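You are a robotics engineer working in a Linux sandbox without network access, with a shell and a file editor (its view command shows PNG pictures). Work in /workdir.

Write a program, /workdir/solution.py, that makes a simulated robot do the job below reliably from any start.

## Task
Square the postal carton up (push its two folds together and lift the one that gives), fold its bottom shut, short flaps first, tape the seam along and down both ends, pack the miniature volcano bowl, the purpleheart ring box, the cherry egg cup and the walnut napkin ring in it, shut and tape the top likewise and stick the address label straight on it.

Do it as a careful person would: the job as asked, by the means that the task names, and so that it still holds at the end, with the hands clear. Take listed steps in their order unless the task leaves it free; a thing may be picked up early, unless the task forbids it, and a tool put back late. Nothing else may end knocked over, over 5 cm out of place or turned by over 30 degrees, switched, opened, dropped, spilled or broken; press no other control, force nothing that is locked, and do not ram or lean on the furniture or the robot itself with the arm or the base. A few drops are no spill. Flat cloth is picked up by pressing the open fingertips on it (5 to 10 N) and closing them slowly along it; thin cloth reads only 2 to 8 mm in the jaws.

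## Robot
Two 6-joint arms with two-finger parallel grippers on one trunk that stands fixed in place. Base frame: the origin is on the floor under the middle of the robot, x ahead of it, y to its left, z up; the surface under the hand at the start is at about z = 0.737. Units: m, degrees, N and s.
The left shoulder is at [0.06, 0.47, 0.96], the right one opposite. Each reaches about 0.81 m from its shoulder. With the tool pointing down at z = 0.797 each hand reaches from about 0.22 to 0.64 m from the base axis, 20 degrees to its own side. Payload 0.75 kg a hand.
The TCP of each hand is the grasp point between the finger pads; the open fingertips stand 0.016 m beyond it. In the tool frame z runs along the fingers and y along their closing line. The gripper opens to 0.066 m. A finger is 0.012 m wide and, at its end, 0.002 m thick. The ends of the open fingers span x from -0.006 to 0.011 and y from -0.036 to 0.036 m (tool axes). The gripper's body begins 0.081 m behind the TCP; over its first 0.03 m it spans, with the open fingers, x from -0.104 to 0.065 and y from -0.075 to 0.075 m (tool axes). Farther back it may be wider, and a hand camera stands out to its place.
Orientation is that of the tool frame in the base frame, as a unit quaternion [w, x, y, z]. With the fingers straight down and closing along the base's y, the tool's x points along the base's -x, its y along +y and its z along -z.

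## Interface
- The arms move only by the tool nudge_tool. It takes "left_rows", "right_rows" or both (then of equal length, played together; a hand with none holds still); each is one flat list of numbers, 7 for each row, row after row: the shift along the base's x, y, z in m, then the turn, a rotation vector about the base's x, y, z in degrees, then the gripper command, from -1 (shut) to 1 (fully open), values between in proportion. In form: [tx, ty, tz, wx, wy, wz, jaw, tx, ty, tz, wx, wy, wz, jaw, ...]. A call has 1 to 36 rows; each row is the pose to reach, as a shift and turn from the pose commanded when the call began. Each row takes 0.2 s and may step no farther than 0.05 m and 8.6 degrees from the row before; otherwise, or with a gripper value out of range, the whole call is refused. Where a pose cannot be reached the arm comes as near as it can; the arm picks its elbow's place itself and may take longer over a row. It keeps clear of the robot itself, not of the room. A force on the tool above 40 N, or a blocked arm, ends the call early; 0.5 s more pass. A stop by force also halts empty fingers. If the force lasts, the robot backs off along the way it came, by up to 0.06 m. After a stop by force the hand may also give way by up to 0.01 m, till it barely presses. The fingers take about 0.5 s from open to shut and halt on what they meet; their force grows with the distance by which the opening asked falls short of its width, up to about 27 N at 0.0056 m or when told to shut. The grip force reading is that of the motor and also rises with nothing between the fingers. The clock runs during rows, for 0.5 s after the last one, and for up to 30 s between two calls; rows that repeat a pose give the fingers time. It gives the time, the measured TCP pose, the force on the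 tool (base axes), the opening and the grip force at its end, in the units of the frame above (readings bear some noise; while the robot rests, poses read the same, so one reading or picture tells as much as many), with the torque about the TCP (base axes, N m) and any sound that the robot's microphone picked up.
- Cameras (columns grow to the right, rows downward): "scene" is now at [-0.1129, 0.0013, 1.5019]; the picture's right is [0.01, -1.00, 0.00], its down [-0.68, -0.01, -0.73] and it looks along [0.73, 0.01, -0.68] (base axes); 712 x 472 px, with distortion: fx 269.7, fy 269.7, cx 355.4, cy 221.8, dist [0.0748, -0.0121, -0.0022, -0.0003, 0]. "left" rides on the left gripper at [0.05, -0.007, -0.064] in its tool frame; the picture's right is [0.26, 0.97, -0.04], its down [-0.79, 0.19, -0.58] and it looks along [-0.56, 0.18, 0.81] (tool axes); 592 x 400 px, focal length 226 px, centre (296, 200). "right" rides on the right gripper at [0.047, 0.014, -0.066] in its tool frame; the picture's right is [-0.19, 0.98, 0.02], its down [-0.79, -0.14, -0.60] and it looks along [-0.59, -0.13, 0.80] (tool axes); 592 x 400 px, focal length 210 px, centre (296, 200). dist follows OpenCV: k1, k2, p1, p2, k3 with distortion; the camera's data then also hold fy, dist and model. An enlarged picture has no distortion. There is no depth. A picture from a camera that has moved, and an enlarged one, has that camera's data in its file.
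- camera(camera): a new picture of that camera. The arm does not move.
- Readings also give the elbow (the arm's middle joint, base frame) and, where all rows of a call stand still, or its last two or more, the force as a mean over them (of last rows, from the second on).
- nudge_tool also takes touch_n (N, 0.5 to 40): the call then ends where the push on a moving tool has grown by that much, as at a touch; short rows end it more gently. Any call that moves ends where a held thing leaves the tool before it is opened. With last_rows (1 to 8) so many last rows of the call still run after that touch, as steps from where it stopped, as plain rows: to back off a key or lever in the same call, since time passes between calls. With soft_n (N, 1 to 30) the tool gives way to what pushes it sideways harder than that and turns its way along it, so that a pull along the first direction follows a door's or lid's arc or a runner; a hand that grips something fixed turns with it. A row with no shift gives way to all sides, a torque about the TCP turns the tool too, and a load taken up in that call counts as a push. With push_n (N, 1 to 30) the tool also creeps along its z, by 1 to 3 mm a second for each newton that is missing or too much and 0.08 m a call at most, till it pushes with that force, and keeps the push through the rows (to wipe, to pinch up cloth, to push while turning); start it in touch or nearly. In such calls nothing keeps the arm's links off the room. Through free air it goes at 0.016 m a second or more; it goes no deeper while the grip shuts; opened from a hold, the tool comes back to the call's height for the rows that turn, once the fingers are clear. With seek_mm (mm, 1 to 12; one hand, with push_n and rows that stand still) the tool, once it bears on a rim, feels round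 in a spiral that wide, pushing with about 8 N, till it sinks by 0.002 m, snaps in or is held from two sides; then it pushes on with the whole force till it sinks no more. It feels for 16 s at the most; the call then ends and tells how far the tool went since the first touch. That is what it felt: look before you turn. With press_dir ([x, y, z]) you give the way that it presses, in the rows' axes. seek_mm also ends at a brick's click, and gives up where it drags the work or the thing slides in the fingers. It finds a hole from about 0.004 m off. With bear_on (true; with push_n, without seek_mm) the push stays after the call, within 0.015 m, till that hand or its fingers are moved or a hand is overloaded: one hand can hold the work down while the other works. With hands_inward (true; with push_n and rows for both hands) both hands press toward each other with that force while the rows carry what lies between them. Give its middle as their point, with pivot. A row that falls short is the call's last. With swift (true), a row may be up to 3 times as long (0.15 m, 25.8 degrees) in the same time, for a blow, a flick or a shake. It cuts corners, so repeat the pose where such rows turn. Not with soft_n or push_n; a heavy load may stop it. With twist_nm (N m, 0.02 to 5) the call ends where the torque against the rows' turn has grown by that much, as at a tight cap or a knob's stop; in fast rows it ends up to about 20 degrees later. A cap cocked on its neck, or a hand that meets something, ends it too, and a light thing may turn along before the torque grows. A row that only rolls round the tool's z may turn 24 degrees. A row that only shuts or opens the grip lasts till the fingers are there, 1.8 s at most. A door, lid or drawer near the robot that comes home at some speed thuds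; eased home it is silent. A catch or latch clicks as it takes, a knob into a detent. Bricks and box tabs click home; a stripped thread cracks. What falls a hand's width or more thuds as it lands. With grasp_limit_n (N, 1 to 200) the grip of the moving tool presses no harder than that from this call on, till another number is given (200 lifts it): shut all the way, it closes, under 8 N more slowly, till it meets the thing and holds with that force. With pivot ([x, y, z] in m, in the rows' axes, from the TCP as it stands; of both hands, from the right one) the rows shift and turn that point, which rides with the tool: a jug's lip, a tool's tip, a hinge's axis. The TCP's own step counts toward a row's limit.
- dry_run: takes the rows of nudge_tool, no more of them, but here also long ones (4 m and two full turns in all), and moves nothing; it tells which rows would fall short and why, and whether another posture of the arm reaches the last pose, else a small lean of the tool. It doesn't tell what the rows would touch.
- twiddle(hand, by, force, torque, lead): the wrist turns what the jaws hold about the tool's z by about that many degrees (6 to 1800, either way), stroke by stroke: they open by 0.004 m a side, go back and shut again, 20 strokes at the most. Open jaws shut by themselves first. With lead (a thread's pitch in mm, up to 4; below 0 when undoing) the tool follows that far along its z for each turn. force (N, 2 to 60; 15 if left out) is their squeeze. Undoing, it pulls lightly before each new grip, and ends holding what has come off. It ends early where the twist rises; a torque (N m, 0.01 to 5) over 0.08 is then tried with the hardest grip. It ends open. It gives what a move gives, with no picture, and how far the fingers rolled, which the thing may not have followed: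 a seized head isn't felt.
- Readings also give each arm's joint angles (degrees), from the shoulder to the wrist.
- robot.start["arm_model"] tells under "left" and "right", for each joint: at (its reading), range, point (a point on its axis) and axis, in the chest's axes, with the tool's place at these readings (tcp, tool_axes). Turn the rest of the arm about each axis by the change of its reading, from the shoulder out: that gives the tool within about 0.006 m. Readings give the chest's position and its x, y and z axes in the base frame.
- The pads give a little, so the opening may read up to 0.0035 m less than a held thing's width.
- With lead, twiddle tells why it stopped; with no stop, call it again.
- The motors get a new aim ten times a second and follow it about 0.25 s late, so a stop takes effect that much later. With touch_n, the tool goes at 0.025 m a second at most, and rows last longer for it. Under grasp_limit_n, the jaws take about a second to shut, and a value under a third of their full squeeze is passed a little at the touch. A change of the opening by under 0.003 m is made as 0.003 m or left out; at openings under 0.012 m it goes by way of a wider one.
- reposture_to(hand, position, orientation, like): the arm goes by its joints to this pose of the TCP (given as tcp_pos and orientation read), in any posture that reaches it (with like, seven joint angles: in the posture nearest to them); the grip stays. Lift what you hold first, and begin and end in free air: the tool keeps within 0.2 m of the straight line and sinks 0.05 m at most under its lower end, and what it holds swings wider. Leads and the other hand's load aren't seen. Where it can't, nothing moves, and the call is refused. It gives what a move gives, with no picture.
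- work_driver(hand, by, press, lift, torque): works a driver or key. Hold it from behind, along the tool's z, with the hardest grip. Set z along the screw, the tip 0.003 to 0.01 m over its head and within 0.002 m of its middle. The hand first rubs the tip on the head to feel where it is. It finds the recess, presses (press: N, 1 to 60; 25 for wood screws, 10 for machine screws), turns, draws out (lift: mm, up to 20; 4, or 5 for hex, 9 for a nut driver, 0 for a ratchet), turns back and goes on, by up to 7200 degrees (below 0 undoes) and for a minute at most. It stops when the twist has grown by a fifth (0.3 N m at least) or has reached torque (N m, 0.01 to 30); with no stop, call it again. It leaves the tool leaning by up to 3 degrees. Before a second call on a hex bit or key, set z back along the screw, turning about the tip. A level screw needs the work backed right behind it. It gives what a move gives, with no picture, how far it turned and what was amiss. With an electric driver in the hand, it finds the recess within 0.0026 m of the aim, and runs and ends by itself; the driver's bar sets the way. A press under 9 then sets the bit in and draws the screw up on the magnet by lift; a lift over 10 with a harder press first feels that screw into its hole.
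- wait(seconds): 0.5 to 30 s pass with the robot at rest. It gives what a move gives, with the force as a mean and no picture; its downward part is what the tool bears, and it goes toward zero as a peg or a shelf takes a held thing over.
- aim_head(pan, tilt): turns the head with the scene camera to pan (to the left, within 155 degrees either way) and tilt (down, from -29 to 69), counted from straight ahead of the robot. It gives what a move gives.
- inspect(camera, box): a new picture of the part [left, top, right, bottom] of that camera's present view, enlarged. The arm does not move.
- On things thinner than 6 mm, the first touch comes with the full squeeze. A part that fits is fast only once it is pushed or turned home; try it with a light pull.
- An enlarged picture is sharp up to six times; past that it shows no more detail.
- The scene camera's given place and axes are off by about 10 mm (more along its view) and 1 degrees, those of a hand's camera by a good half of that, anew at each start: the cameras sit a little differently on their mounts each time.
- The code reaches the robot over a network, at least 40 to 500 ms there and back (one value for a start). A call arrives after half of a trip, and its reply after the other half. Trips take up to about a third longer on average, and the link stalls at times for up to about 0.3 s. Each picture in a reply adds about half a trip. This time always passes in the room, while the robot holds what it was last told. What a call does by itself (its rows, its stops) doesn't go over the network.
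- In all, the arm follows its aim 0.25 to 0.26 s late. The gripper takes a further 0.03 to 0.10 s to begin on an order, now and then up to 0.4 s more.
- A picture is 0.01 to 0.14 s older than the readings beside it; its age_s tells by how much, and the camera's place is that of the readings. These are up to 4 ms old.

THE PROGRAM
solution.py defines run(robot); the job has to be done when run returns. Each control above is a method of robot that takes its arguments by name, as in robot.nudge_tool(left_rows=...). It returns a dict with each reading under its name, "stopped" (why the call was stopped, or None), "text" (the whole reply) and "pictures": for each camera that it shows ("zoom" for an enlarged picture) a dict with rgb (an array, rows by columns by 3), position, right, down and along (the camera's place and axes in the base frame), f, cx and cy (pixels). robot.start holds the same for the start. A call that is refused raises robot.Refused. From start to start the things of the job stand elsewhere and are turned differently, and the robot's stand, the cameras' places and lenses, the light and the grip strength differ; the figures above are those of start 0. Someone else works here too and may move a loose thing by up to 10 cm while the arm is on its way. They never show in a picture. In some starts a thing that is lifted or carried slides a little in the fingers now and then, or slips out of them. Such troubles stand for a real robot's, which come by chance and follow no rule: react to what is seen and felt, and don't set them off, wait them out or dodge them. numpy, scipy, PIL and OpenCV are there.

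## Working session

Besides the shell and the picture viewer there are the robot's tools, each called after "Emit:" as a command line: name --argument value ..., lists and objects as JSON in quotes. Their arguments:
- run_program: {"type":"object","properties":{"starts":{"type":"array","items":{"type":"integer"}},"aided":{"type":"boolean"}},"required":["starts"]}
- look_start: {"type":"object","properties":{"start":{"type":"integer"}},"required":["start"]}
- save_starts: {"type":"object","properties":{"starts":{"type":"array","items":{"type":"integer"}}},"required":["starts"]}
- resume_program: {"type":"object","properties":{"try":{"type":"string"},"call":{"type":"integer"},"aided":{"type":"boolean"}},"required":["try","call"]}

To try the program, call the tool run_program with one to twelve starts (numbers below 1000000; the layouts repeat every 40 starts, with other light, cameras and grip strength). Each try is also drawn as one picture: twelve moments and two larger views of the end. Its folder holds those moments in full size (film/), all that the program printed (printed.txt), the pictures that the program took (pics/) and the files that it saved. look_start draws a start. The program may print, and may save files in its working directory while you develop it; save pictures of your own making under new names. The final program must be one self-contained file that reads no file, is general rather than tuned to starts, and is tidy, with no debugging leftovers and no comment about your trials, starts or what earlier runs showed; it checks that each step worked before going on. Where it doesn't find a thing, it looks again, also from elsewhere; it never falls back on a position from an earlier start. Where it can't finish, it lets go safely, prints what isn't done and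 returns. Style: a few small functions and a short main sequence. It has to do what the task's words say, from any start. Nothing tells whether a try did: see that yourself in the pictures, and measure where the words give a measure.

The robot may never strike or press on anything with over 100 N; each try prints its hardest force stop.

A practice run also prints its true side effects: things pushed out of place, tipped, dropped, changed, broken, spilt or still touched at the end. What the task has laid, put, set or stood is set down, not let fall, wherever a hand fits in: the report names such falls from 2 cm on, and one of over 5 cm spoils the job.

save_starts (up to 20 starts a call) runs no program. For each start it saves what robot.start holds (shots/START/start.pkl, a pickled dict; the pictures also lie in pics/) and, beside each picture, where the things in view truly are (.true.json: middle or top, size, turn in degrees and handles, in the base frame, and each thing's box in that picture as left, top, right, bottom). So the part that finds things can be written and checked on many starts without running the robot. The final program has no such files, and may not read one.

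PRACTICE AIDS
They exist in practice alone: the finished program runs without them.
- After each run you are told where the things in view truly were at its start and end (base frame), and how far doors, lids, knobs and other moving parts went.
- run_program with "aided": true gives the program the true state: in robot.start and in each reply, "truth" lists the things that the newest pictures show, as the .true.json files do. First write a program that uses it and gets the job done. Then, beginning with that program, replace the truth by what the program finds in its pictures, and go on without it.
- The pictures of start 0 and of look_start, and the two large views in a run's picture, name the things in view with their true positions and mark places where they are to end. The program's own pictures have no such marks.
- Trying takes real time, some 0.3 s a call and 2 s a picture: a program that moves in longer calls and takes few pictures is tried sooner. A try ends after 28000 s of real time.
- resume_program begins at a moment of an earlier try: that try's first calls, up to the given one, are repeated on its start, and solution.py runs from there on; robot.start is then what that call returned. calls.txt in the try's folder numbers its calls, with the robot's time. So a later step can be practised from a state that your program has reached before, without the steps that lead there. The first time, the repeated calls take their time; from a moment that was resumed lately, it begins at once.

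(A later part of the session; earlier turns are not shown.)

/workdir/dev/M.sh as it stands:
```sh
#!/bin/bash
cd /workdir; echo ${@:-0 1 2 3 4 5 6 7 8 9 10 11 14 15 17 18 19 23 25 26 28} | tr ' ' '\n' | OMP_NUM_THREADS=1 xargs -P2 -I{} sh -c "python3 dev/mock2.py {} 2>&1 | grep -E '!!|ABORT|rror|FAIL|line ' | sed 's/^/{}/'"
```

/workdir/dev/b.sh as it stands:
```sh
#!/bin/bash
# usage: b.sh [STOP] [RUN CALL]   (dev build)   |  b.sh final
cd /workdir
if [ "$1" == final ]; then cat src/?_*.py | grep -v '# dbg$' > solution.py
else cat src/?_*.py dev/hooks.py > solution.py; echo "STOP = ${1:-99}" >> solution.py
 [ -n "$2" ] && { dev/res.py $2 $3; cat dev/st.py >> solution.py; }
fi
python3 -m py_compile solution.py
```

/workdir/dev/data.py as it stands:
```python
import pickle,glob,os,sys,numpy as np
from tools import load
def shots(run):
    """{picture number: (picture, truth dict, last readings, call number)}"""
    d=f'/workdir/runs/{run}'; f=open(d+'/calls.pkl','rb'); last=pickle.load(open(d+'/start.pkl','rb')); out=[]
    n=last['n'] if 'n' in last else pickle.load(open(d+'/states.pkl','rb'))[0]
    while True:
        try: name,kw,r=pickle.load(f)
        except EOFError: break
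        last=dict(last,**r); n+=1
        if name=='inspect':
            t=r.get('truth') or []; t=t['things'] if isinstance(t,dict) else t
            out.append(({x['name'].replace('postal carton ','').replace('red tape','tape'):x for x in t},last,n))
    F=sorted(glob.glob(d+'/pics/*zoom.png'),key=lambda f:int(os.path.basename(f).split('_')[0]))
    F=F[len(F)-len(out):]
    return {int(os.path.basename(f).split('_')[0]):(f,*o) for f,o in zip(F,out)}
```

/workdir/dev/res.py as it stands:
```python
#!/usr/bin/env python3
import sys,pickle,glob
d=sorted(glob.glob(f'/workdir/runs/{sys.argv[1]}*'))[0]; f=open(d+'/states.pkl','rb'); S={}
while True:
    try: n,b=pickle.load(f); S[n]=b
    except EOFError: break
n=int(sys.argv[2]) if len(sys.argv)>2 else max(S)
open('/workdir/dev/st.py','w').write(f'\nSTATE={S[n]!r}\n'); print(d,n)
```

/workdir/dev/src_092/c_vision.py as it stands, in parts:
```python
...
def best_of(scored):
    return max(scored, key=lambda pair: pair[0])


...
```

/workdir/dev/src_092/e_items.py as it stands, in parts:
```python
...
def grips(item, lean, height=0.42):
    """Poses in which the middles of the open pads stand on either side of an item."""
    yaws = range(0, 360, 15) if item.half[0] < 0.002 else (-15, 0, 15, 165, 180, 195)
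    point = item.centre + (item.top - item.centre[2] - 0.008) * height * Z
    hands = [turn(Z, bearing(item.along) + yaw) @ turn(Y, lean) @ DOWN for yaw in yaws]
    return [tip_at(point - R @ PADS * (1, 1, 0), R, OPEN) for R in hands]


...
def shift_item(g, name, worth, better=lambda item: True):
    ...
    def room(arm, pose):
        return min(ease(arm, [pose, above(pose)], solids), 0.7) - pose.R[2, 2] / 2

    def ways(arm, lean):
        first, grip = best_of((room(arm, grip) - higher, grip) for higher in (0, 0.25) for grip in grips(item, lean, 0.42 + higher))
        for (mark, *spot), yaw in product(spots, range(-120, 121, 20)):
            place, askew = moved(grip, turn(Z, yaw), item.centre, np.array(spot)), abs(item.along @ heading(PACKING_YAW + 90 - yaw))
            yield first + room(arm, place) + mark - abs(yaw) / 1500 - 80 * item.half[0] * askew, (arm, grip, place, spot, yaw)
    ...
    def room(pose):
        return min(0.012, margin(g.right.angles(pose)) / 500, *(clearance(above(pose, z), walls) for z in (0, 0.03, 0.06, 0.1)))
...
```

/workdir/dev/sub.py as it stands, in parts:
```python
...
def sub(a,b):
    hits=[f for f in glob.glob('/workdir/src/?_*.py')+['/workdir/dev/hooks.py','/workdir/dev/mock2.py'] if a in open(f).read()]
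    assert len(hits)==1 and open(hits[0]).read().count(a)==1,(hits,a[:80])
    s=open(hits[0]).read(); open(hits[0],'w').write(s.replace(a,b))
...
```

```bash
cd /workdir && cat src/g_tape.py src/h_label.py src/i_job.py
```

```text
ROLLER, NOSE, GRIP = np.array([[0.141, -0.05, 0.029], [0.153, -0.05, 0], [-0.05, -0.017, 0.023]])
GUN = Tool(np.array([0.142, 0.036, 0.136]), np.array([0.085, -0.02, 0.085]), 4.4)
DROOP = turn((4, 1, 2.5), -4.8) @ turn(Y, -48) @ turn(X, 180)
HELD = Pose(GUN.tip - DROOP @ ROLLER, DROOP)


def on_gun(gun, droop, slip=0.0):
    """The right hand on the handle of the tape gun, which has its nose on the table and droops by an angle."""
    return Pose(gun.p + gun.R @ (NOSE + turn(Y, droop) @ (GRIP - slip * X - NOSE)), tool_axes(-Z, gun.R[:, 0]), SHUT)


def wrist_within(arm, pose, sign):
    """The pose with the wrist rolled one way round, and short of its stop."""
    q = arm.angles(pose)
    if q is None:
        raise Failed("the tape gun is out of reach")
    sign = sign or np.sign(q[6])
    q[6] = sign * min(sign * q[6] % 360, 173)
    return pose._replace(R=arm.pose(q).R), sign


def gun_way(arm, gun, slip=0.0):
    """The hand lifts the handle, and the gun droops in the fingers until the handle rests against the hand."""
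    sign = wrist_within(arm, on_gun(gun, 0), 0)[1]
    way = [wrist_within(arm, on_gun(gun, droop, slip), sign)[0] for droop in (0, 12, 24, 36, 48)]
    return way + [above(way[-1], 0.04), above(way[0], 0.3)]


def take_gun(g):
    gun = g.see("tape gun").pose
    if norm(gun.p - g.gun_home.p) > 0.04 and not g.gun_out:
        g.gun_home = gun
    way, arm = gun_way(g.right, gun), g.right
    g.approach("tape gun", right=above(way[0], 0.15)._replace(jaw=OPEN))
    arm.move(above(way[0], 0.045)._replace(jaw=0.6), free=True)
    arm.move(way[0]._replace(jaw=0.6), way[0], step=0.012, hold=3, grasp_limit_n=10)
    check_grip(arm, "tape gun", 0.012)
    arm.tool, g.gun_out = GUN, True
    arm.move(*way[1:6], step=0.015, hold=5)
    arm.move(*way[5:], step=0.02, grasp_limit_n=200)
    g.swing(*PARK)


def put_gun(g):
    way, arm = gun_way(g.right, g.gun_home, 0.012)[::-1], g.right
    arm.move(PARK[1]._replace(jaw=SHUT))
    arm.swing(way[0])
    arm.move(*way[1:3], step=0.02)
    arm.tool = FINGERS
    arm.move(*way[3:], step=0.012, grasp_limit_n=10)
    arm.move(way[-1]._replace(jaw=0.6), hold=2, grasp_limit_n=200)
    arm.move(above(arm.goal, 0.15))
    g.gun_out = False
    note(g, 'gun back', 'tape gun')  # dbg


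def tidy_up(g):
    if g.gun_out:
        take_gun(g)
        put_gun(g)


def on_lid(box, along, across, force=0.0):
    """Both left fingers on the shut flaps, so far toward the robot and to the right."""
    return tip_at(box.lid - along * box.seam - across * box.left + 0.006 * Z, tool_axes(slope(-box.left, -30), -Z), 0.6, -force * Z)


def see_shut(g, flaps):
    match, thing = g.look_closely("carton", [as_thing(g.carton._replace(flaps=flaps), g.table)])
    seen(g, 'carton', thing, match)  # dbg
    return as_carton(thing)


def hold_flaps(g):
    """Lay the left fingers across both long flaps, at the near end of the seam."""
    on = partial(on_lid, g.carton, 0.065)
    g.left.swing(above(on(0.03), 0.085))
    g.left.move(above(on(0.03), 0.06), free=True)
    g.left.move(above(on(0.03), 0.035), on(0.014, 8), on(0.014, 12), step=0.008)
    box = see_shut(g, 4 * [88])
    if min(box.flaps[::2]) < 72:
        raise Failed("the long flaps did not stay down")
    g.hoped, g.carton = [box._replace(flaps=g.carton.flaps)], box._replace(flaps=LEVEL)


def hold_box(g):
    """Move the left fingers to the left flap, clear of the tape."""
    on = partial(on_lid, g.carton, 0.015, -0.056)
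    g.left.move(above(g.left.goal, 0.02), above(on(), 0.018), step=0.015, free=True)
    g.left.move(on(), on(13), step=0.008)


class Taping:
    """Steers the roller of the held gun by sight. Places are (toward the robot, right, up) from the middle of the lid."""

    def __init__(self, g):
        self.g, self.arm, self.held, self.error = g, g.right, HELD, np.zeros(6)
        self.match, self.error = self.find(g.look(corners(self.model(*self.error)), 0.05))
        note_gun(self, self.match, True)  # dbg
        if self.match < 0.15 or norm(self.error[3:]) > 20:
            raise Failed("the tape gun hangs askew")
        self.adopt()
        hold_flaps(g)
        self.box = g.carton

    def find(self, shot, hiders=()):
        return fit(shot, self.model, np.zeros(6), (0.003, 0.003, 0.003, 8, 8, 8), (16, 8, 4, 2, 1), hiders)

    def adopt(self):
        """Take the way in which the gun was last seen to sit in the hand as given."""
        gun, arm = self.gun(self.error), self.arm
        self.held, self.error, self.fix = Pose((gun.p - arm.p) @ arm.R, arm.R.T @ gun.R), np.zeros(6), np.zeros(3)
        arm.tool = GUN._replace(tip=self.held.p + self.held.R @ ROLLER)

    def gun(self, error):
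        """The gun's pose, if the hand is off by a shift and the gun has turned in it about its own axes."""
        R = self.arm.R @ Rot.from_rotvec(self.held.R @ np.radians(error[3:])).as_matrix()
        return Pose(self.arm.p + error[:3] + R @ self.held.p, R @ self.held.R)

    def model(self, *error):
        return placed(rigid_shape("tape gun"), self.gun(error))

    def sight(self):
        """Look where the box is, and at which place the roller."""
        g, box = self.g, as_thing(self.g.carton, self.g.table)
        shot, hiders = g.look(corners([*self.model(*self.error), *box.parts[::3]]), 0.025), [corners(box.parts)]
        found = [fit(shot, self.model, guess, (0.002, 0.002, 0.002, 5, 5, 2.5), hiders=hiders) for guess in (self.error, np.zeros(6))]
        match, self.error = best_of(found if best_of(found)[0] > 0.7 * self.match else [*found, self.find(shot, hiders)])
        x, y, yaw = fit(shot, lambda *place: box.model(*place, *box.place[3:]), box.place[:3], (0.004, 0.004, 2), hiders=self.model(*self.error))[1]
        g.carton, gun = g.carton._replace(centre=np.array([x, y, g.carton.centre[2]]), yaw=yaw), self.gun(self.error)
        note_gun(self, match, False)  # dbg
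        if match < 0.5 * self.match or norm(g.carton.centre - self.box.centre) > 0.02:
            raise Failed("the tape gun or the box gave way")
        return (gun.p + gun.R @ ROLLER - g.carton.lid) @ axes(-g.carton.seam)

    def pose(self, place, tilt, push=NO_PUSH):
        """The hand's pose for a place of the roller. The gun leans toward the robot by the tilt, as far as the arm allows."""
        B = axes(-self.g.carton.seam)
        R = B @ turn(Y, tilt) @ np.column_stack([-Z, -X, Y]) @ turn(Y, max(0, tilt - 10) / 15) @ self.held.R.T
        pose = Pose(self.g.carton.lid + B @ (place + self.fix) - R @ self.arm.tool.tip, R, SHUT, B @ push)
        return pose if 20 < tilt < 60 or ease(self.arm, [pose]) > 0.6 else self.pose(place, tilt + np.sign(40 - tilt), push)

    def go(self, *steps, step=0.006):
        self.arm.move(*(self.pose(*s) for s in steps), step=step)

    def correct(self, place, normal=NO_PUSH, gain=1.0):
        """Look how far the roller is from a place, and allow for that from now on.

        Along a normal it is the push that counts, and behind the box only the way to the side can be seen."""
        arm, miss = self.arm, (self.sight() - place) * (Y if max(place[::2]) < 0 else 1)
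        lag = (arm.p - arm.goal.p + (arm.R - arm.goal.R) @ arm.tool.tip) @ axes(-self.g.carton.seam)
        self.fix += gain * (normal * ((lag + miss) @ normal) - miss)
        log('miss', fmt(miss * 1000), 'lag', fmt(lag * 1000), 'fix', fmt(self.fix * 1000))  # dbg
        if np.abs(self.fix).max() > 0.07:
            raise Failed("the tape gun does not follow the seam")
        return miss

    def aim(self, place, tilt):
        """Take the roller to a place in free air."""
        for _ in range(3):
            if norm(self.error[3:]) > 9:
                log('  adopt', fmt(self.error[3:]))  # dbg
                self.adopt()
            self.go((place, tilt), step=0.015)
            if norm(self.correct(place, gain=0.8) / (2, 1, 2)) < 0.004:
                break

    def set_on(self, place, tilt, normal, drift):
        """Bring the roller up to the card, so far aside as it drifts when it is pressed on."""
        self.aim(place + 0.018 * normal, tilt)
        self.fix[1] -= drift
        self.go((place, tilt))

    def roll(self, start, end, tilt, normal, force, stride):
        """Press the roller on and roll it in strides. Where it strays or sticks it is set on anew, since dragging would twist the gun."""
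        places, way, k, drift = np.linspace(start, end, int(np.ceil(norm(end - start) / stride)) + 1), unit(end - start), 0, 0.0
        for _ in range(7):
            self.set_on(places[k] - (0.008 * way if k else 0), tilt, normal, drift)
            free, first = self.fix + drift * Y, k
            for k in range(first, len(places)):
                self.go((places[k], tilt, force * (0.2 * way - normal)))
                miss = self.correct(places[k], normal, 0.7)
                astray = abs(miss[1]) > 0.006 or miss @ way < -0.012
                if astray:
                    break
            self.arm.move(shifted(self.arm.goal, axes(-self.g.carton.seam) @ normal * 0.012)._replace(push=NO_PUSH), step=0.006)
            self.fix += normal * ((free - self.fix) @ normal) if not astray else free - self.fix
            if not astray:
                return
            k, drift = max(k - 1, 0), drift + np.clip(0.7 * miss[1], -0.004, 0.004) * (k == first)
        raise Failed("the tape gun does not follow the seam")


def tape(g):
    """Hold the long flaps down, roll tape up the far end, along the seam and down the near end, and cut it there."""
    def at(along, height):
        return np.array([along, 0.003 if along < 0 else 0.0015 if height > 0 else -0.0015, height])
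    take_gun(g)
    t, end = Taping(g), LONG / 2 + BOARD + 0.012
    t.go((at(-0.14, 0.03) + 0.14 * Y, 6), step=0.02)
    t.aim(at(-0.14, 0.025), 6)
    t.roll(at(-end, -0.048), at(-end, -0.006), 6, -X, 4.5, 0.021)
    t.go((at(-end - 0.015, 0.028), 6))
    t.roll(at(-0.095, 0.012), at(-0.01, 0.012), 6, Z, 6.5, 0.03)
    hold_box(g)
    t.roll(at(-0.02, 0.012), at(0.098, 0.012), 6, Z, 6.5, 0.03)
    t.go((at(0.1, 0.026), 15), (at(0.11, 0.03), 60), (at(end + 0.025, 0.026), 84), step=0.012)
    g.left.move(g.left.goal._replace(push=g.left.goal.push - 4 * g.carton.seam))
    t.roll(at(end, -0.014), at(end, -0.052), 84, X, 5, 0.022)
    t.go((at(end, -0.052), 59, -2 * X), (at(end, -0.052), 44, -2 * X), (at(end - 0.005, -0.052), 33, -2 * X))
    t.go((at(0.16, -0.05), 30), (at(0.16, 0.08), 30), step=0.015)
    g.left.move(g.left.goal._replace(push=-10 * Z), above(g.left.goal))
    put_gun(g)


def covered(shot, box, start, end, slack):
    """Whether a strip that is more orange than the card runs all the way between two places of the box, give or take some sideways."""
    line = box.lid + np.linspace(start, end, 12) @ [box.seam, Z]

    def orange(*offsets):
        return sample(shot.tone, shot.pixel(line[:, None] + np.outer(offsets, box.left))).mean(1) @ (0, 1, 1)
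    marks = max((orange(c - 0.014, c - 0.008, c + 0.008, c + 0.014) - orange(c - 0.045, c - 0.035, c + 0.035, c + 0.045)
                 for c in np.linspace(-slack, slack, 9)), key=np.mean)
    log('  covered', fmt(marks * 100))  # dbg
    return np.sort(marks)[1] > 0.15


def taped(g):
    """Look at the seam and the near end with the head, and at the far end with the right hand's camera."""
    box, end = see_shut(g, LEVEL), LONG / 2 + BOARD
    shot = g.look(corners(g.things["carton"].parts[::3]), 0.02)
    if not (covered(shot, box, (0.098, 0), (-0.098, 0), 0.005) & covered(shot, box, (-end, -0.008), (-end, -0.045), 0.005)):
        return False
    g.carton = box
    centre_box(g)
    box, side = g.carton, heading(g.carton.yaw - 35)
    g.right.swing(Pose(box.lid + end * box.seam + 0.055 * side + 0.04 * Z, tool_axes(slope(box.left, -78), side), OPEN))
    shot = g.look(box.lid + end * box.seam - 0.03 * Z, 0.09, "right")
    g.swing(*PARK)
    return covered(shot, box, (end, -0.018), (end, -0.036), 0.02)


NIP, BESIDE = 0.014, 0.032


def on_label(label, yaw, pitch, jaw, back=0.0):
    """The left fingers, one over the other, at the near edge of the label, or so far back from there."""
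    along = label.R @ heading(yaw)
    return tip_at(label.p - (LABEL[0] / 2 - NIP) * label.R[:, 0] - back * along, tool_axes(slope(along, -pitch), np.cross(along, Z)), jaw)


def label_place(box):
    return Pose(box.lid + BESIDE * box.left + 0.001 * Z, axes(box.seam))


def see_label(g, length=LABEL[0]):
    """The match and the pose of the label, of which so long a part, from its far edge on, lies on the lid."""
    box, place = g.carton, label_place(g.carton)
    guess = Thing(lambda: [block((LABEL[0] - length) / 2 * X, np.diag([length, *LABEL[1:]]))], place.p[2], (*place.p[:2], box.yaw), (0.008, 0.008, 5))
    shot = g.look(place.p, 0.1)
    shot.keep_white()
    match, found = fit(shot, guess.model, guess.place, guess.spread, (16, 8, 4, 2, 1))
    seen(g, 'label', guess._replace(place=found), match)  # dbg
    return match, guess._replace(place=found).pose


def take_label(g):
    """Pinch the label where it stands out from the feeder and peel it off; gives the angle at which the hand holds it."""
    label, solids = above(g.see("label feeder").pose, FEEDER), g.solids("label feeder")

    def mark(yaw):
        poses = on_label(label, yaw, 18, 0, 0.05), on_label(label, yaw, 18, 0)
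        return min(0.8, ease(g.left, poses, solids), ease(g.left, [on_label(label_place(g.carton), yaw, 27, SHUT)])) - abs(yaw) / 100
    yaw = max(range(-25, 26, 5), key=mark)
    log('  label yaw', yaw, round(mark(yaw), 2))  # dbg
    on = partial(on_label, label, yaw, 18)
    g.approach("label feeder", above(on(0, 0.05), 0.1))
    g.left.move(on(0, 0.05), on(0, 0.025), step=0.02, free=True)
    g.left.move(on(0), above(on(SHUT), 0.003), step=0.008, hold=3)
    note(g, 'pinch', 'label')  # dbg
    g.left.move(*(above(on(SHUT, 0.3 * up), up) for up in (0.01, 0.1)), step=0.006)
    note(g, 'lifted', 'label')  # dbg
    return yaw


def dab(g, label, along, force, up=0.0):
    return tip_at(label.p + along * label.R[:, 0] + up * Z, tool_axes(slope(g.carton.seam, -75), -g.carton.seam), 0.2, -force * Z)


def lay_label(g):
    """Lay the label beside the seam, set it straight by sight, and pin it with the right hand while the left lets go."""
    yaw, place = take_label(g), label_place(g.carton)
    on = partial(on_label, place, yaw)
    g.left.move(above(on(18, SHUT), 0.1), step=0.02, free=True)
    g.left.move(above(on(18, SHUT), 0.04), above(on(22, SHUT), 0.02), step=0.006)
    for _ in range(4):
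        match, label = see_label(g, 0.06)
        if match < 0.2:
            raise Failed("the label is not in the hand")
        if norm(label.p - place.p) < 0.004 and norm(rotvec(label.R @ place.R.T)) < 1.5:
            break
        on = partial(on_label, moved(on.args[0], place.R @ label.R.T, label.p, place.p), yaw)
        g.left.move(above(on(22, SHUT), 0.035), above(on(22, SHUT), 0.02), step=0.004)
    g.left.move(above(on(27, SHUT), 0.009), step=0.004)
    g.right.swing(dab(g, label, 0.04, 0, 0.1))
    g.right.move(dab(g, label, 0.04, 0, 0.02), free=True)
    g.right.move(dab(g, label, 0.04, 0), dab(g, label, 0.04, 7), step=0.006)
    note(g, 'pinned', 'label')  # dbg
    g.left.move(g.left.goal._replace(jaw=-0.8), hold=2)
    g.left.move(above(on(27, -0.8, 0.04), 0.011), step=0.004)
    g.left.move(above(shifted(on(27, -0.8, 0.06), 0.14 * g.carton.left)))
    g.right.move(above(g.right.goal))


def press_label(g):
    """Dab the label on all along; wiping would drag the box."""
    on = partial(dab, g, see_label(g)[1])
    g.right.swing(on(0.049, 0, 0.08))
    for along in np.linspace(0.049, -0.049, 7):
        g.right.move(on(along, 0, 0.012), free=True)
        g.right.move(on(along, 0), *3 * [on(along, 7)], on(along, 0, 0.012), step=0.006)
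    g.right.move(above(g.right.goal))
    g.pressed = True


def labelled(g):
    match, label = see_label(g)
    return g.pressed and match > 0.3 and abs(label.R[:, 0] @ g.carton.left) < 0.09


def lift_clear(arm, height):
    """Take a hand up, and back too if it lies flat; by the shoulder alone where that is out of reach."""
    pose = above(shifted(arm.goal, -0.04 * arm.R[:, 2] * (arm.R[2, 2] > -0.7)), height)
    arm.move(pose if ease(arm, [pose]) > 0 else arm.pose(arm.q - 15 * np.eye(7)[1])._replace(jaw=pose.jaw), step=0.015)


def let_go(g):
    """Put down what the hands hold and take them clear."""
    trouble = Failed, g.robot.Refused
    if g.right.tool.weight and g.right.gap > 0.012:
        with suppress(*trouble):
            lift_clear(g.right, np.clip(1.1 - g.right.p[2], 0.09, 0.14))
        with suppress(*trouble):
            put_gun(g)
    for arm in g.arms:
        arm.tool = FINGERS
        with suppress(*trouble):
            g.call("wait", seconds=1)
            if arm.goal.jaw == SHUT and arm.gap > 0.001:
                feel_down(arm, 0.25)
            arm.move(Pose(arm.p, arm.R, min(OPEN, (arm.gap + 0.012) / 0.033 - 1)), hold=2, grasp_limit_n=200)
            lift_clear(arm, np.clip(1 - arm.p[2], 0.04, 0.2))


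def until(g, step, done):
    """Take a step, and again as long as a look shows that it is not done."""
    reason = "it did not work"
    for g.attempt in range(6):
        g.hoped = []
        begin(g, step)  # dbg
        try:
            centre_box(g)
            step(g)
        except (Failed, g.robot.Refused) as trouble:
            reason = trouble
            note(g, f'FAILED {trouble} @{traceback.extract_tb(trouble.__traceback__)[1].lineno}')  # dbg
            let_go(g)
        see_carton(g, *g.hoped, g.carton)
        with suppress(Failed):
            if done(g):
                return
    raise Failed(reason)


def shutting(end):
    return [(f"folding the short {end} flaps", fold_short_flaps, lambda g: min(g.carton.flaps[1::2]) > 82 - 5 * g.attempt),
            (f"folding the long {end} flaps", fold_long_flaps, lambda g: min(g.carton.flaps[::2]) > 35),
            (f"taping the {end}", tape, taped)]


JOB = [("squaring the carton up", square_up, lambda g: g.carton.angle > 75),
       ("standing it on end", stand, lambda g: g.carton.upright),
       *shutting("bottom"),
       ("turning it over", tip_over, lambda g: g.carton.upright and g.carton.base),
       ("spreading the top flaps", spread_flaps, lambda g: max(g.carton.flaps[::2]) < 15 * g.attempt - 6),
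       *((f"packing thing {k}", pack_one, lambda g, k=k: len(unpacked(g)) <= 4 - k) for k in (1, 2, 3, 4)),
       *shutting("top"),
       ("laying the label on", lay_label, lambda g: see_label(g)[0] > 0.3),
       ("pressing it on straight", press_label, labelled),
       ("putting the tape gun back", tidy_up, lambda g: not g.gun_out)]


def run(robot):
    g, to_do = Worker(robot), list(JOB)
    try:
        survey(g)
        while to_do:
            until(g, *to_do[0][1:])
            del to_do[0]
        print("The carton is packed, taped and labelled.")
    except (Failed, robot.Refused) as trouble:
        let_go(g)
        print(f"Stopped, as {trouble}. Not done: " + "; ".join(name for name, _, _ in to_do))
```

```bash
cd /workdir/dev && cat hooks.py sub.py
```

```text
import io, json, pickle, traceback, types, time
_calls = open('calls.pkl', 'wb'); _log = open('log.txt', 'w'); _states = open('states.pkl', 'wb')
np.set_printoptions(precision=4, suppress=True, linewidth=200)
STATE = None; STOP = 99; MAXTRY = 9; NOTES = True
def log(*a, **k): print(*a, file=_log, flush=True, **k)
def V(*a): return np.array(a, float)
def fmt(v): return ' '.join(f'{x:.0f}' for x in v)
class _Pk(pickle.Pickler):
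    def persistent_id(self, o):
        if isinstance(o, Rig): return '_G'
        return o.__name__ if isinstance(o, (type, types.FunctionType)) and globals().get(o.__name__) is o else None
class _Un(pickle.Unpickler):
    def persistent_load(self, k): return globals()[k]
def _name(n):
    for k in (*ITEMS, 'tape gun'):
        if n.endswith(k) and 'goal' not in n: return k
    return n.replace('postal carton ', '').replace('address ', '')
_Worker = Worker
class Worker(_Worker):
    def __init__(self, robot):
        globals()['_G'] = self; self.truth = {}; self.n = 0; self.clock = 0
        if STATE: self.robot = robot; self.__dict__.update(_Un(io.BytesIO(STATE)).load())
        else: self.robot = robot; self.take(robot.start); super().__init__(robot)
        pickle.dump(dict({k: v for k, v in robot.start.items() if k != 'pictures'}, n=self.n if STATE else 0), open('start.pkl', 'wb'))
    def take(self, r):
        tr = r.get("truth") or []
        for t in (tr['things'] if isinstance(tr, dict) else tr): t['n'] = self.n; self.truth[_name(t['name'])] = t
    def call(self, name, **kw):
        self.n += 1
        try: r = super().call(name, **kw)
        except self.robot.Refused as e: log('  ! refused', self.n, name, str(e)[:150]); pickle.dump(('refused', kw, {}), _calls); raise
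        self.take(r); self.clock = r.get('clock', self.clock)
        pickle.dump((name, kw, {k: v for k, v in r.items() if k != 'pictures'}), _calls); _calls.flush()
        if name not in ('inspect', 'camera'):
            extra = [l.split('; the commanded')[0][:130] for l in r['text'].split('\n') if l and not l.startswith(('left_', 'right_', 'left joints', 'right joints', 'chest', 'head', 'clock', 'stops so far'))]
            for l in extra: log(f'<{l[7:]}>', end=' ') if l.startswith('heard') else log('  !', self.n, l)
        return r
    def play(self, poses, free, options):
        for a in poses:
            q = a.q; worst = 99; sing = 99
            for P in poses[a]:
                q2 = a.angles(P); worst = min(worst, margin(q2)); q = q if q2 is None else q2; sing = min(sing, abs(q[5]))
            if worst < 1 or sing < 8: log('  !! limit', self.n + 1, a.side, round(worst), 'sing', round(sing), fmt(q), where())
        return super().play(poses, free, options)
def where():
    return '/'.join(f'{f.name}:{f.lineno}' for f in traceback.extract_stack() if f.name not in ('<module>', 'run', 'until', 'move', 'swing', 'play', 'where', 'go', 'approach', 'nudge_tool', 'call'))[-40:]
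def true_carton(g):
    T = {k: t for k, t in g.truth.items() if t['n'] == g.n}
    if 'postal carton' not in T: return None
    t = T['postal carton']; W = [T[k] for k in ('left wall', 'right wall', 'back wall') if k in T]
    c = (V(*t['centre']) + V(*T['back wall']['centre'])) / 2 if 'back wall' in T else None
    return c, t, (180 - W[0]['now'] if 'back' in W[0]['name'] else W[0]['now']) if W else -1, ' '.join(sorted(''.join(w[0] for w in k.split()[:2][::-1]) + f"{v['now']:.0f}" for k, v in T.items() if k.endswith('flap') and abs(v['now']) > 2))
def seen(g, name, thing, match):
    s = f'  {g.n} {name} {match:.2f} {fmt(V(*thing.place[:2]) * 1000)} {fmt(thing.place[2:3] if name != "carton" else thing.place[2:])}'
    if name == 'carton':
        tc = true_carton(g)
        if tc: s += f" | e {fmt((thing.place[:2] - tc[0][:2]) * 1000) if tc[0] is not None else '?'} yaw {tc[1]['yaw']:.0f} tilt {tc[1]['tilt']} a {tc[2]:.0f} {tc[3]}"
    else:
        t = g.truth.get('label' if 'label' in name else name)
        if t and t['n'] == g.n: s += f" | e {fmt((V(*thing.place[:2]) - t['centre'][:2]) * 1000)} yaw {t.get('yaw', 0):.0f}" + (f" TILT {t['tilt']}" if t.get('tilt') else '')
        if name in ITEMS and match > .45 and (not t or t['n'] != g.n or norm(V(*thing.place[:2]) - t['centre'][:2]) < .004): return
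    log(s)
def note(g, text, key='carton'):
    if not NOTES: return log(f'  {g.n} {text}')
    P = {'carton': V(.41, -.13, .84), 'label': g.left.tip}.get(key)
    if P is None: P = min((a.tip for a in g.arms), key=lambda p: p[2])
    g.look(P, .22 if key in ('carton', 'tape gun') else .12); s = ''
    if key == 'carton':
        tc = true_carton(g)
        if tc: s = f"{fmt(V(*tc[1]['centre']) * 1000)} yaw {tc[1]['yaw']:.0f} tilt {tc[1]['tilt']} a {tc[2]:.0f} {tc[3]}"
    elif key in g.truth and g.truth[key]['n'] == g.n:
        t = g.truth[key]; s = f"{fmt(V(*t['centre']) * 1000)} yaw {t.get('yaw', 0):.0f} tilt {t.get('tilt')} z {fmt((V(*t['foot_top_z']) - g.table) * 1000)} tip {fmt((P - g.table * Z) * 1000)}"
    log(f'  {g.n} {text}:', s, *(f"| {a.side[0]} {fmt((a.p - a.goal.p) * 1000)} F {fmt(a.force)} g {a.gap * 1000:.0f}" for a, p in zip(g.arms, PARK) if norm(a.p - p.p) > .05))
def gun_true(g, guess):
    t = g.truth['tape gun']; c = V(*t['centre']); h = V(*t['handles'][0]) - c
    def res(w):
        R = Rot.from_rotvec(w).as_matrix() @ guess
        return np.r_[(R @ V(-.093, -.018, 0) - h) / .0006, (np.degrees(np.arccos(np.clip(R[2, 2], -1, 1))) - t['tilt']) / .4, (np.abs(R[2]) @ V(.307, .125, .058) - np.diff(t['foot_top_z'])) / .001, np.cross(R[:,1],g.right.R[:,1]) * 40]
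    return c, Rot.from_rotvec(min((least_squares(res, g.right.R[:,1]*k + 1e-3) for k in (-.7,0,.7)),key=lambda r:r.cost).x).as_matrix() @ guess
def note_gun(t, match, first):
    g = t.g; gun = t.gun(t.error); r = gun.p + gun.R @ ROLLER; B = axes(-g.carton.seam); s = f'  {g.n} {match:.2f}'
    if first: s += f' held {fmt((r - t.arm.p) @ t.arm.R * 1000)} rot {fmt(t.error[3:])}'
    if g.truth.get('tape gun', {}).get('n') == g.n:
        c, G = gun_true(g, g.right.R @ HELD.R); true = c + G @ (ROLLER - .029 * Z); tc = true_carton(g); s += f' e {fmt((r - true) @ B * 1000)}'
        F = [v['centre'] for k, v in g.truth.items() if k.endswith('flap') and k.split()[0] in ('front', 'back') and v['centre'][2] > g.carton.lid[2] - .02 and v['n'] == g.n]
        if len(F) == 2 and not first:
            lid = np.mean(F, 0) + .002 * Z; Bt = axes(-heading((tc[1]['yaw'] + 90) % 180 - 90)) if tc else B
            s += f' box {fmt((g.carton.lid - lid) @ B * 1000)} TRUE {fmt((true - lid) @ Bt * 1000)}'
    log(s, end='\n' if first else ' ')
def begin(g, step):
    log(f'== {g.k} {step.__name__} #{g.attempt} call {g.n} t {g.clock:.0f} cpu {time.process_time():.0f}')
    if g.attempt >= MAXTRY and step in (tape, square_up): raise RuntimeError('maxtry')
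    b = io.BytesIO(); _Pk(b).dump({k: v for k, v in g.__dict__.items() if k not in ('robot', 'truth')})
    pickle.dump((g.n, b.getvalue()), _states); _states.flush()
def run(robot):
    g = Worker(robot)
    try:
        if not STATE:
            survey(g); g.k = 0
            if 'postal carton' in g.truth: log('table e', round(1000 * (g.table - g.truth['postal carton']['foot_top_z'][0]), 1))
        for g.k in range(g.k, min(STOP, len(JOB))): until(g, *JOB[g.k][1:])
        g.k += 1; begin(g, run); log('DONE')
    except Exception:
        log('ABORT', traceback.format_exc()[-350:]); let_go(g)
import glob
def sub(a,b):
    hits=[f for f in glob.glob('/workdir/src/?_*.py')+['/workdir/dev/hooks.py','/workdir/dev/mock2.py'] if a in open(f).read()]
    assert len(hits)==1 and open(hits[0]).read().count(a)==1,(hits,a[:80])
    s=open(hits[0]).read(); open(hits[0],'w').write(s.replace(a,b))
def put(head,text):
    """replace the top-level or method definition that starts with head"""
    import re
    hits=[f for f in glob.glob('/workdir/src/?_*.py') if '\n'+head in open(f).read()]; assert len(hits)==1,(hits,head)
    s=open(hits[0]).read(); i=s.index('\n'+head)+1; ind=len(head)-len(head.lstrip())
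    m=re.search(r'\n+(?= {0,%d}[^ \n])'%ind,s[i:]); j=i+m.start() if m else len(s.rstrip('\n'))
    open(hits[0],'w').write(s[:i]+text.strip('\n')+s[j:] if text else s[:i].rstrip('\n')+s[j:])
```

```bash
cd /workdir/dev && cat > /tmp/e1.py <<'E'
from sub import *
sub("""        first, grip = best_of((room(arm, grip) - higher, grip) for higher in (0, 0.25) for grip in grips(item, lean, 0.42 + higher))
""","""        first, grip = best_of((room(arm, grip) - higher, grip) for higher, more in product((0, 0.25), (-5, 0, 5))
                              for grip in grips(item, lean + more, 0.42 + higher))
""")
E
cp /tmp/e1.py ./_e.py && python3 _e.py; cd /workdir && dev/b.sh && time dev/M.sh 0 1 3 5 10 11 15 22 23 26 28 29
```

```text
10  !! near right carton 3 pack_one:923/put_in:904/pick:812
15  !! near left label feeder -3 tip_over:1241/carry_box:1209
15  !! near left screw rack 0 tip_over:1241/carry_box:1211
15  !! near left screw rack 4 pack_one:927/shift_item:869/pick:813
26  !! near left label feeder 4 9/make_room:1080/shift_item:869/pick:812
26  !! near left label feeder -5 9/make_room:1080/shift_item:869/pick:813
28  !! near left label feeder -1 pack_one:927/shift_item:869/pick:813
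28  !! near left label feeder -1 pack_one:927/shift_item:869/pick:817
28  !! near left label feeder -1 pack_one:927/shift_item:869/pick:820
real	2m13.310s
user	4m15.286s
sys	0m0.712s
```

```bash
cd /workdir; cat dev/vs.py dev/sh.py; grep -l "slipped" runs/*/log.txt; nproc
```

```text
import os,glob,sys
sys.path.insert(0,'/workdir/dev'); os.makedirs('/tmp/vs',exist_ok=True); os.chdir('/tmp/vs')
exec(''.join(open(f).read() for f in sorted(glob.glob('/workdir/src/?_*.py'))+['/workdir/dev/hooks.py']))
from data import shots as _shots
from tools import load,save
def shots(run): return {k:(F,{_name(t['name']):t for t in tr.values()},r,n) for k,(F,tr,r,n) in _shots(run).items()}
def at_call(run): return {v[3]:v for v in shots(run).values()}
src=open('/workdir/dev/vt.py').read(); exec(src[src.index('def fmt'):src.index('N={')])
def arm_of(side,r): return Arm(side,types.SimpleNamespace(robot=types.SimpleNamespace(start=r)))
def state(run,n=10**9):
    global _G
    f=open(f'/workdir/runs/{run}/states.pkl','rb'); S={}
    while True:
        try: k,b=pickle.load(f); S[k]=b
        except EOFError: break
    _G=g=_Worker.__new__(_Worker); g.__dict__.update(_Un(io.BytesIO(S[max([k for k in S if k<=n] or [min(S)])])).load()); return g
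def calls(run):
    f=open(f'/workdir/runs/{run}/calls.pkl','rb'); n=pickle.load(open(f'/workdir/runs/{run}/start.pkl','rb'))['n']; C={}
    while True:
        try: n+=1; C[n]=pickle.load(f)
        except EOFError: return C
# sh.py RUN:CALL ... -> pics/m.png
from vs import *
A=[a.split(':') for a in sys.argv[1:]]; S={r:at_call(r) for r,_ in A}
ims=[cv2.putText(np.ascontiguousarray(cv2.resize(load(S[r][int(n)][0])['rgb'],(600,400),interpolation=cv2.INTER_AREA)),f'{r[9:]}:{n}',(2,16),0,.6,(255,255,0),2) for r,ns in A for n in ns.split(',')]
tile(ims,2 if len(ims) in(1,2,4) else 3)
runs/063_start23/log.txt
runs/064_start23/log.txt
runs/065_start23/log.txt
runs/076_start23/log.txt
runs/087_start25/log.txt
runs/088_start6/log.txt
runs/091_start18/log.txt
runs/092_start22/log.txt
runs/096_start47/log.txt
2
```

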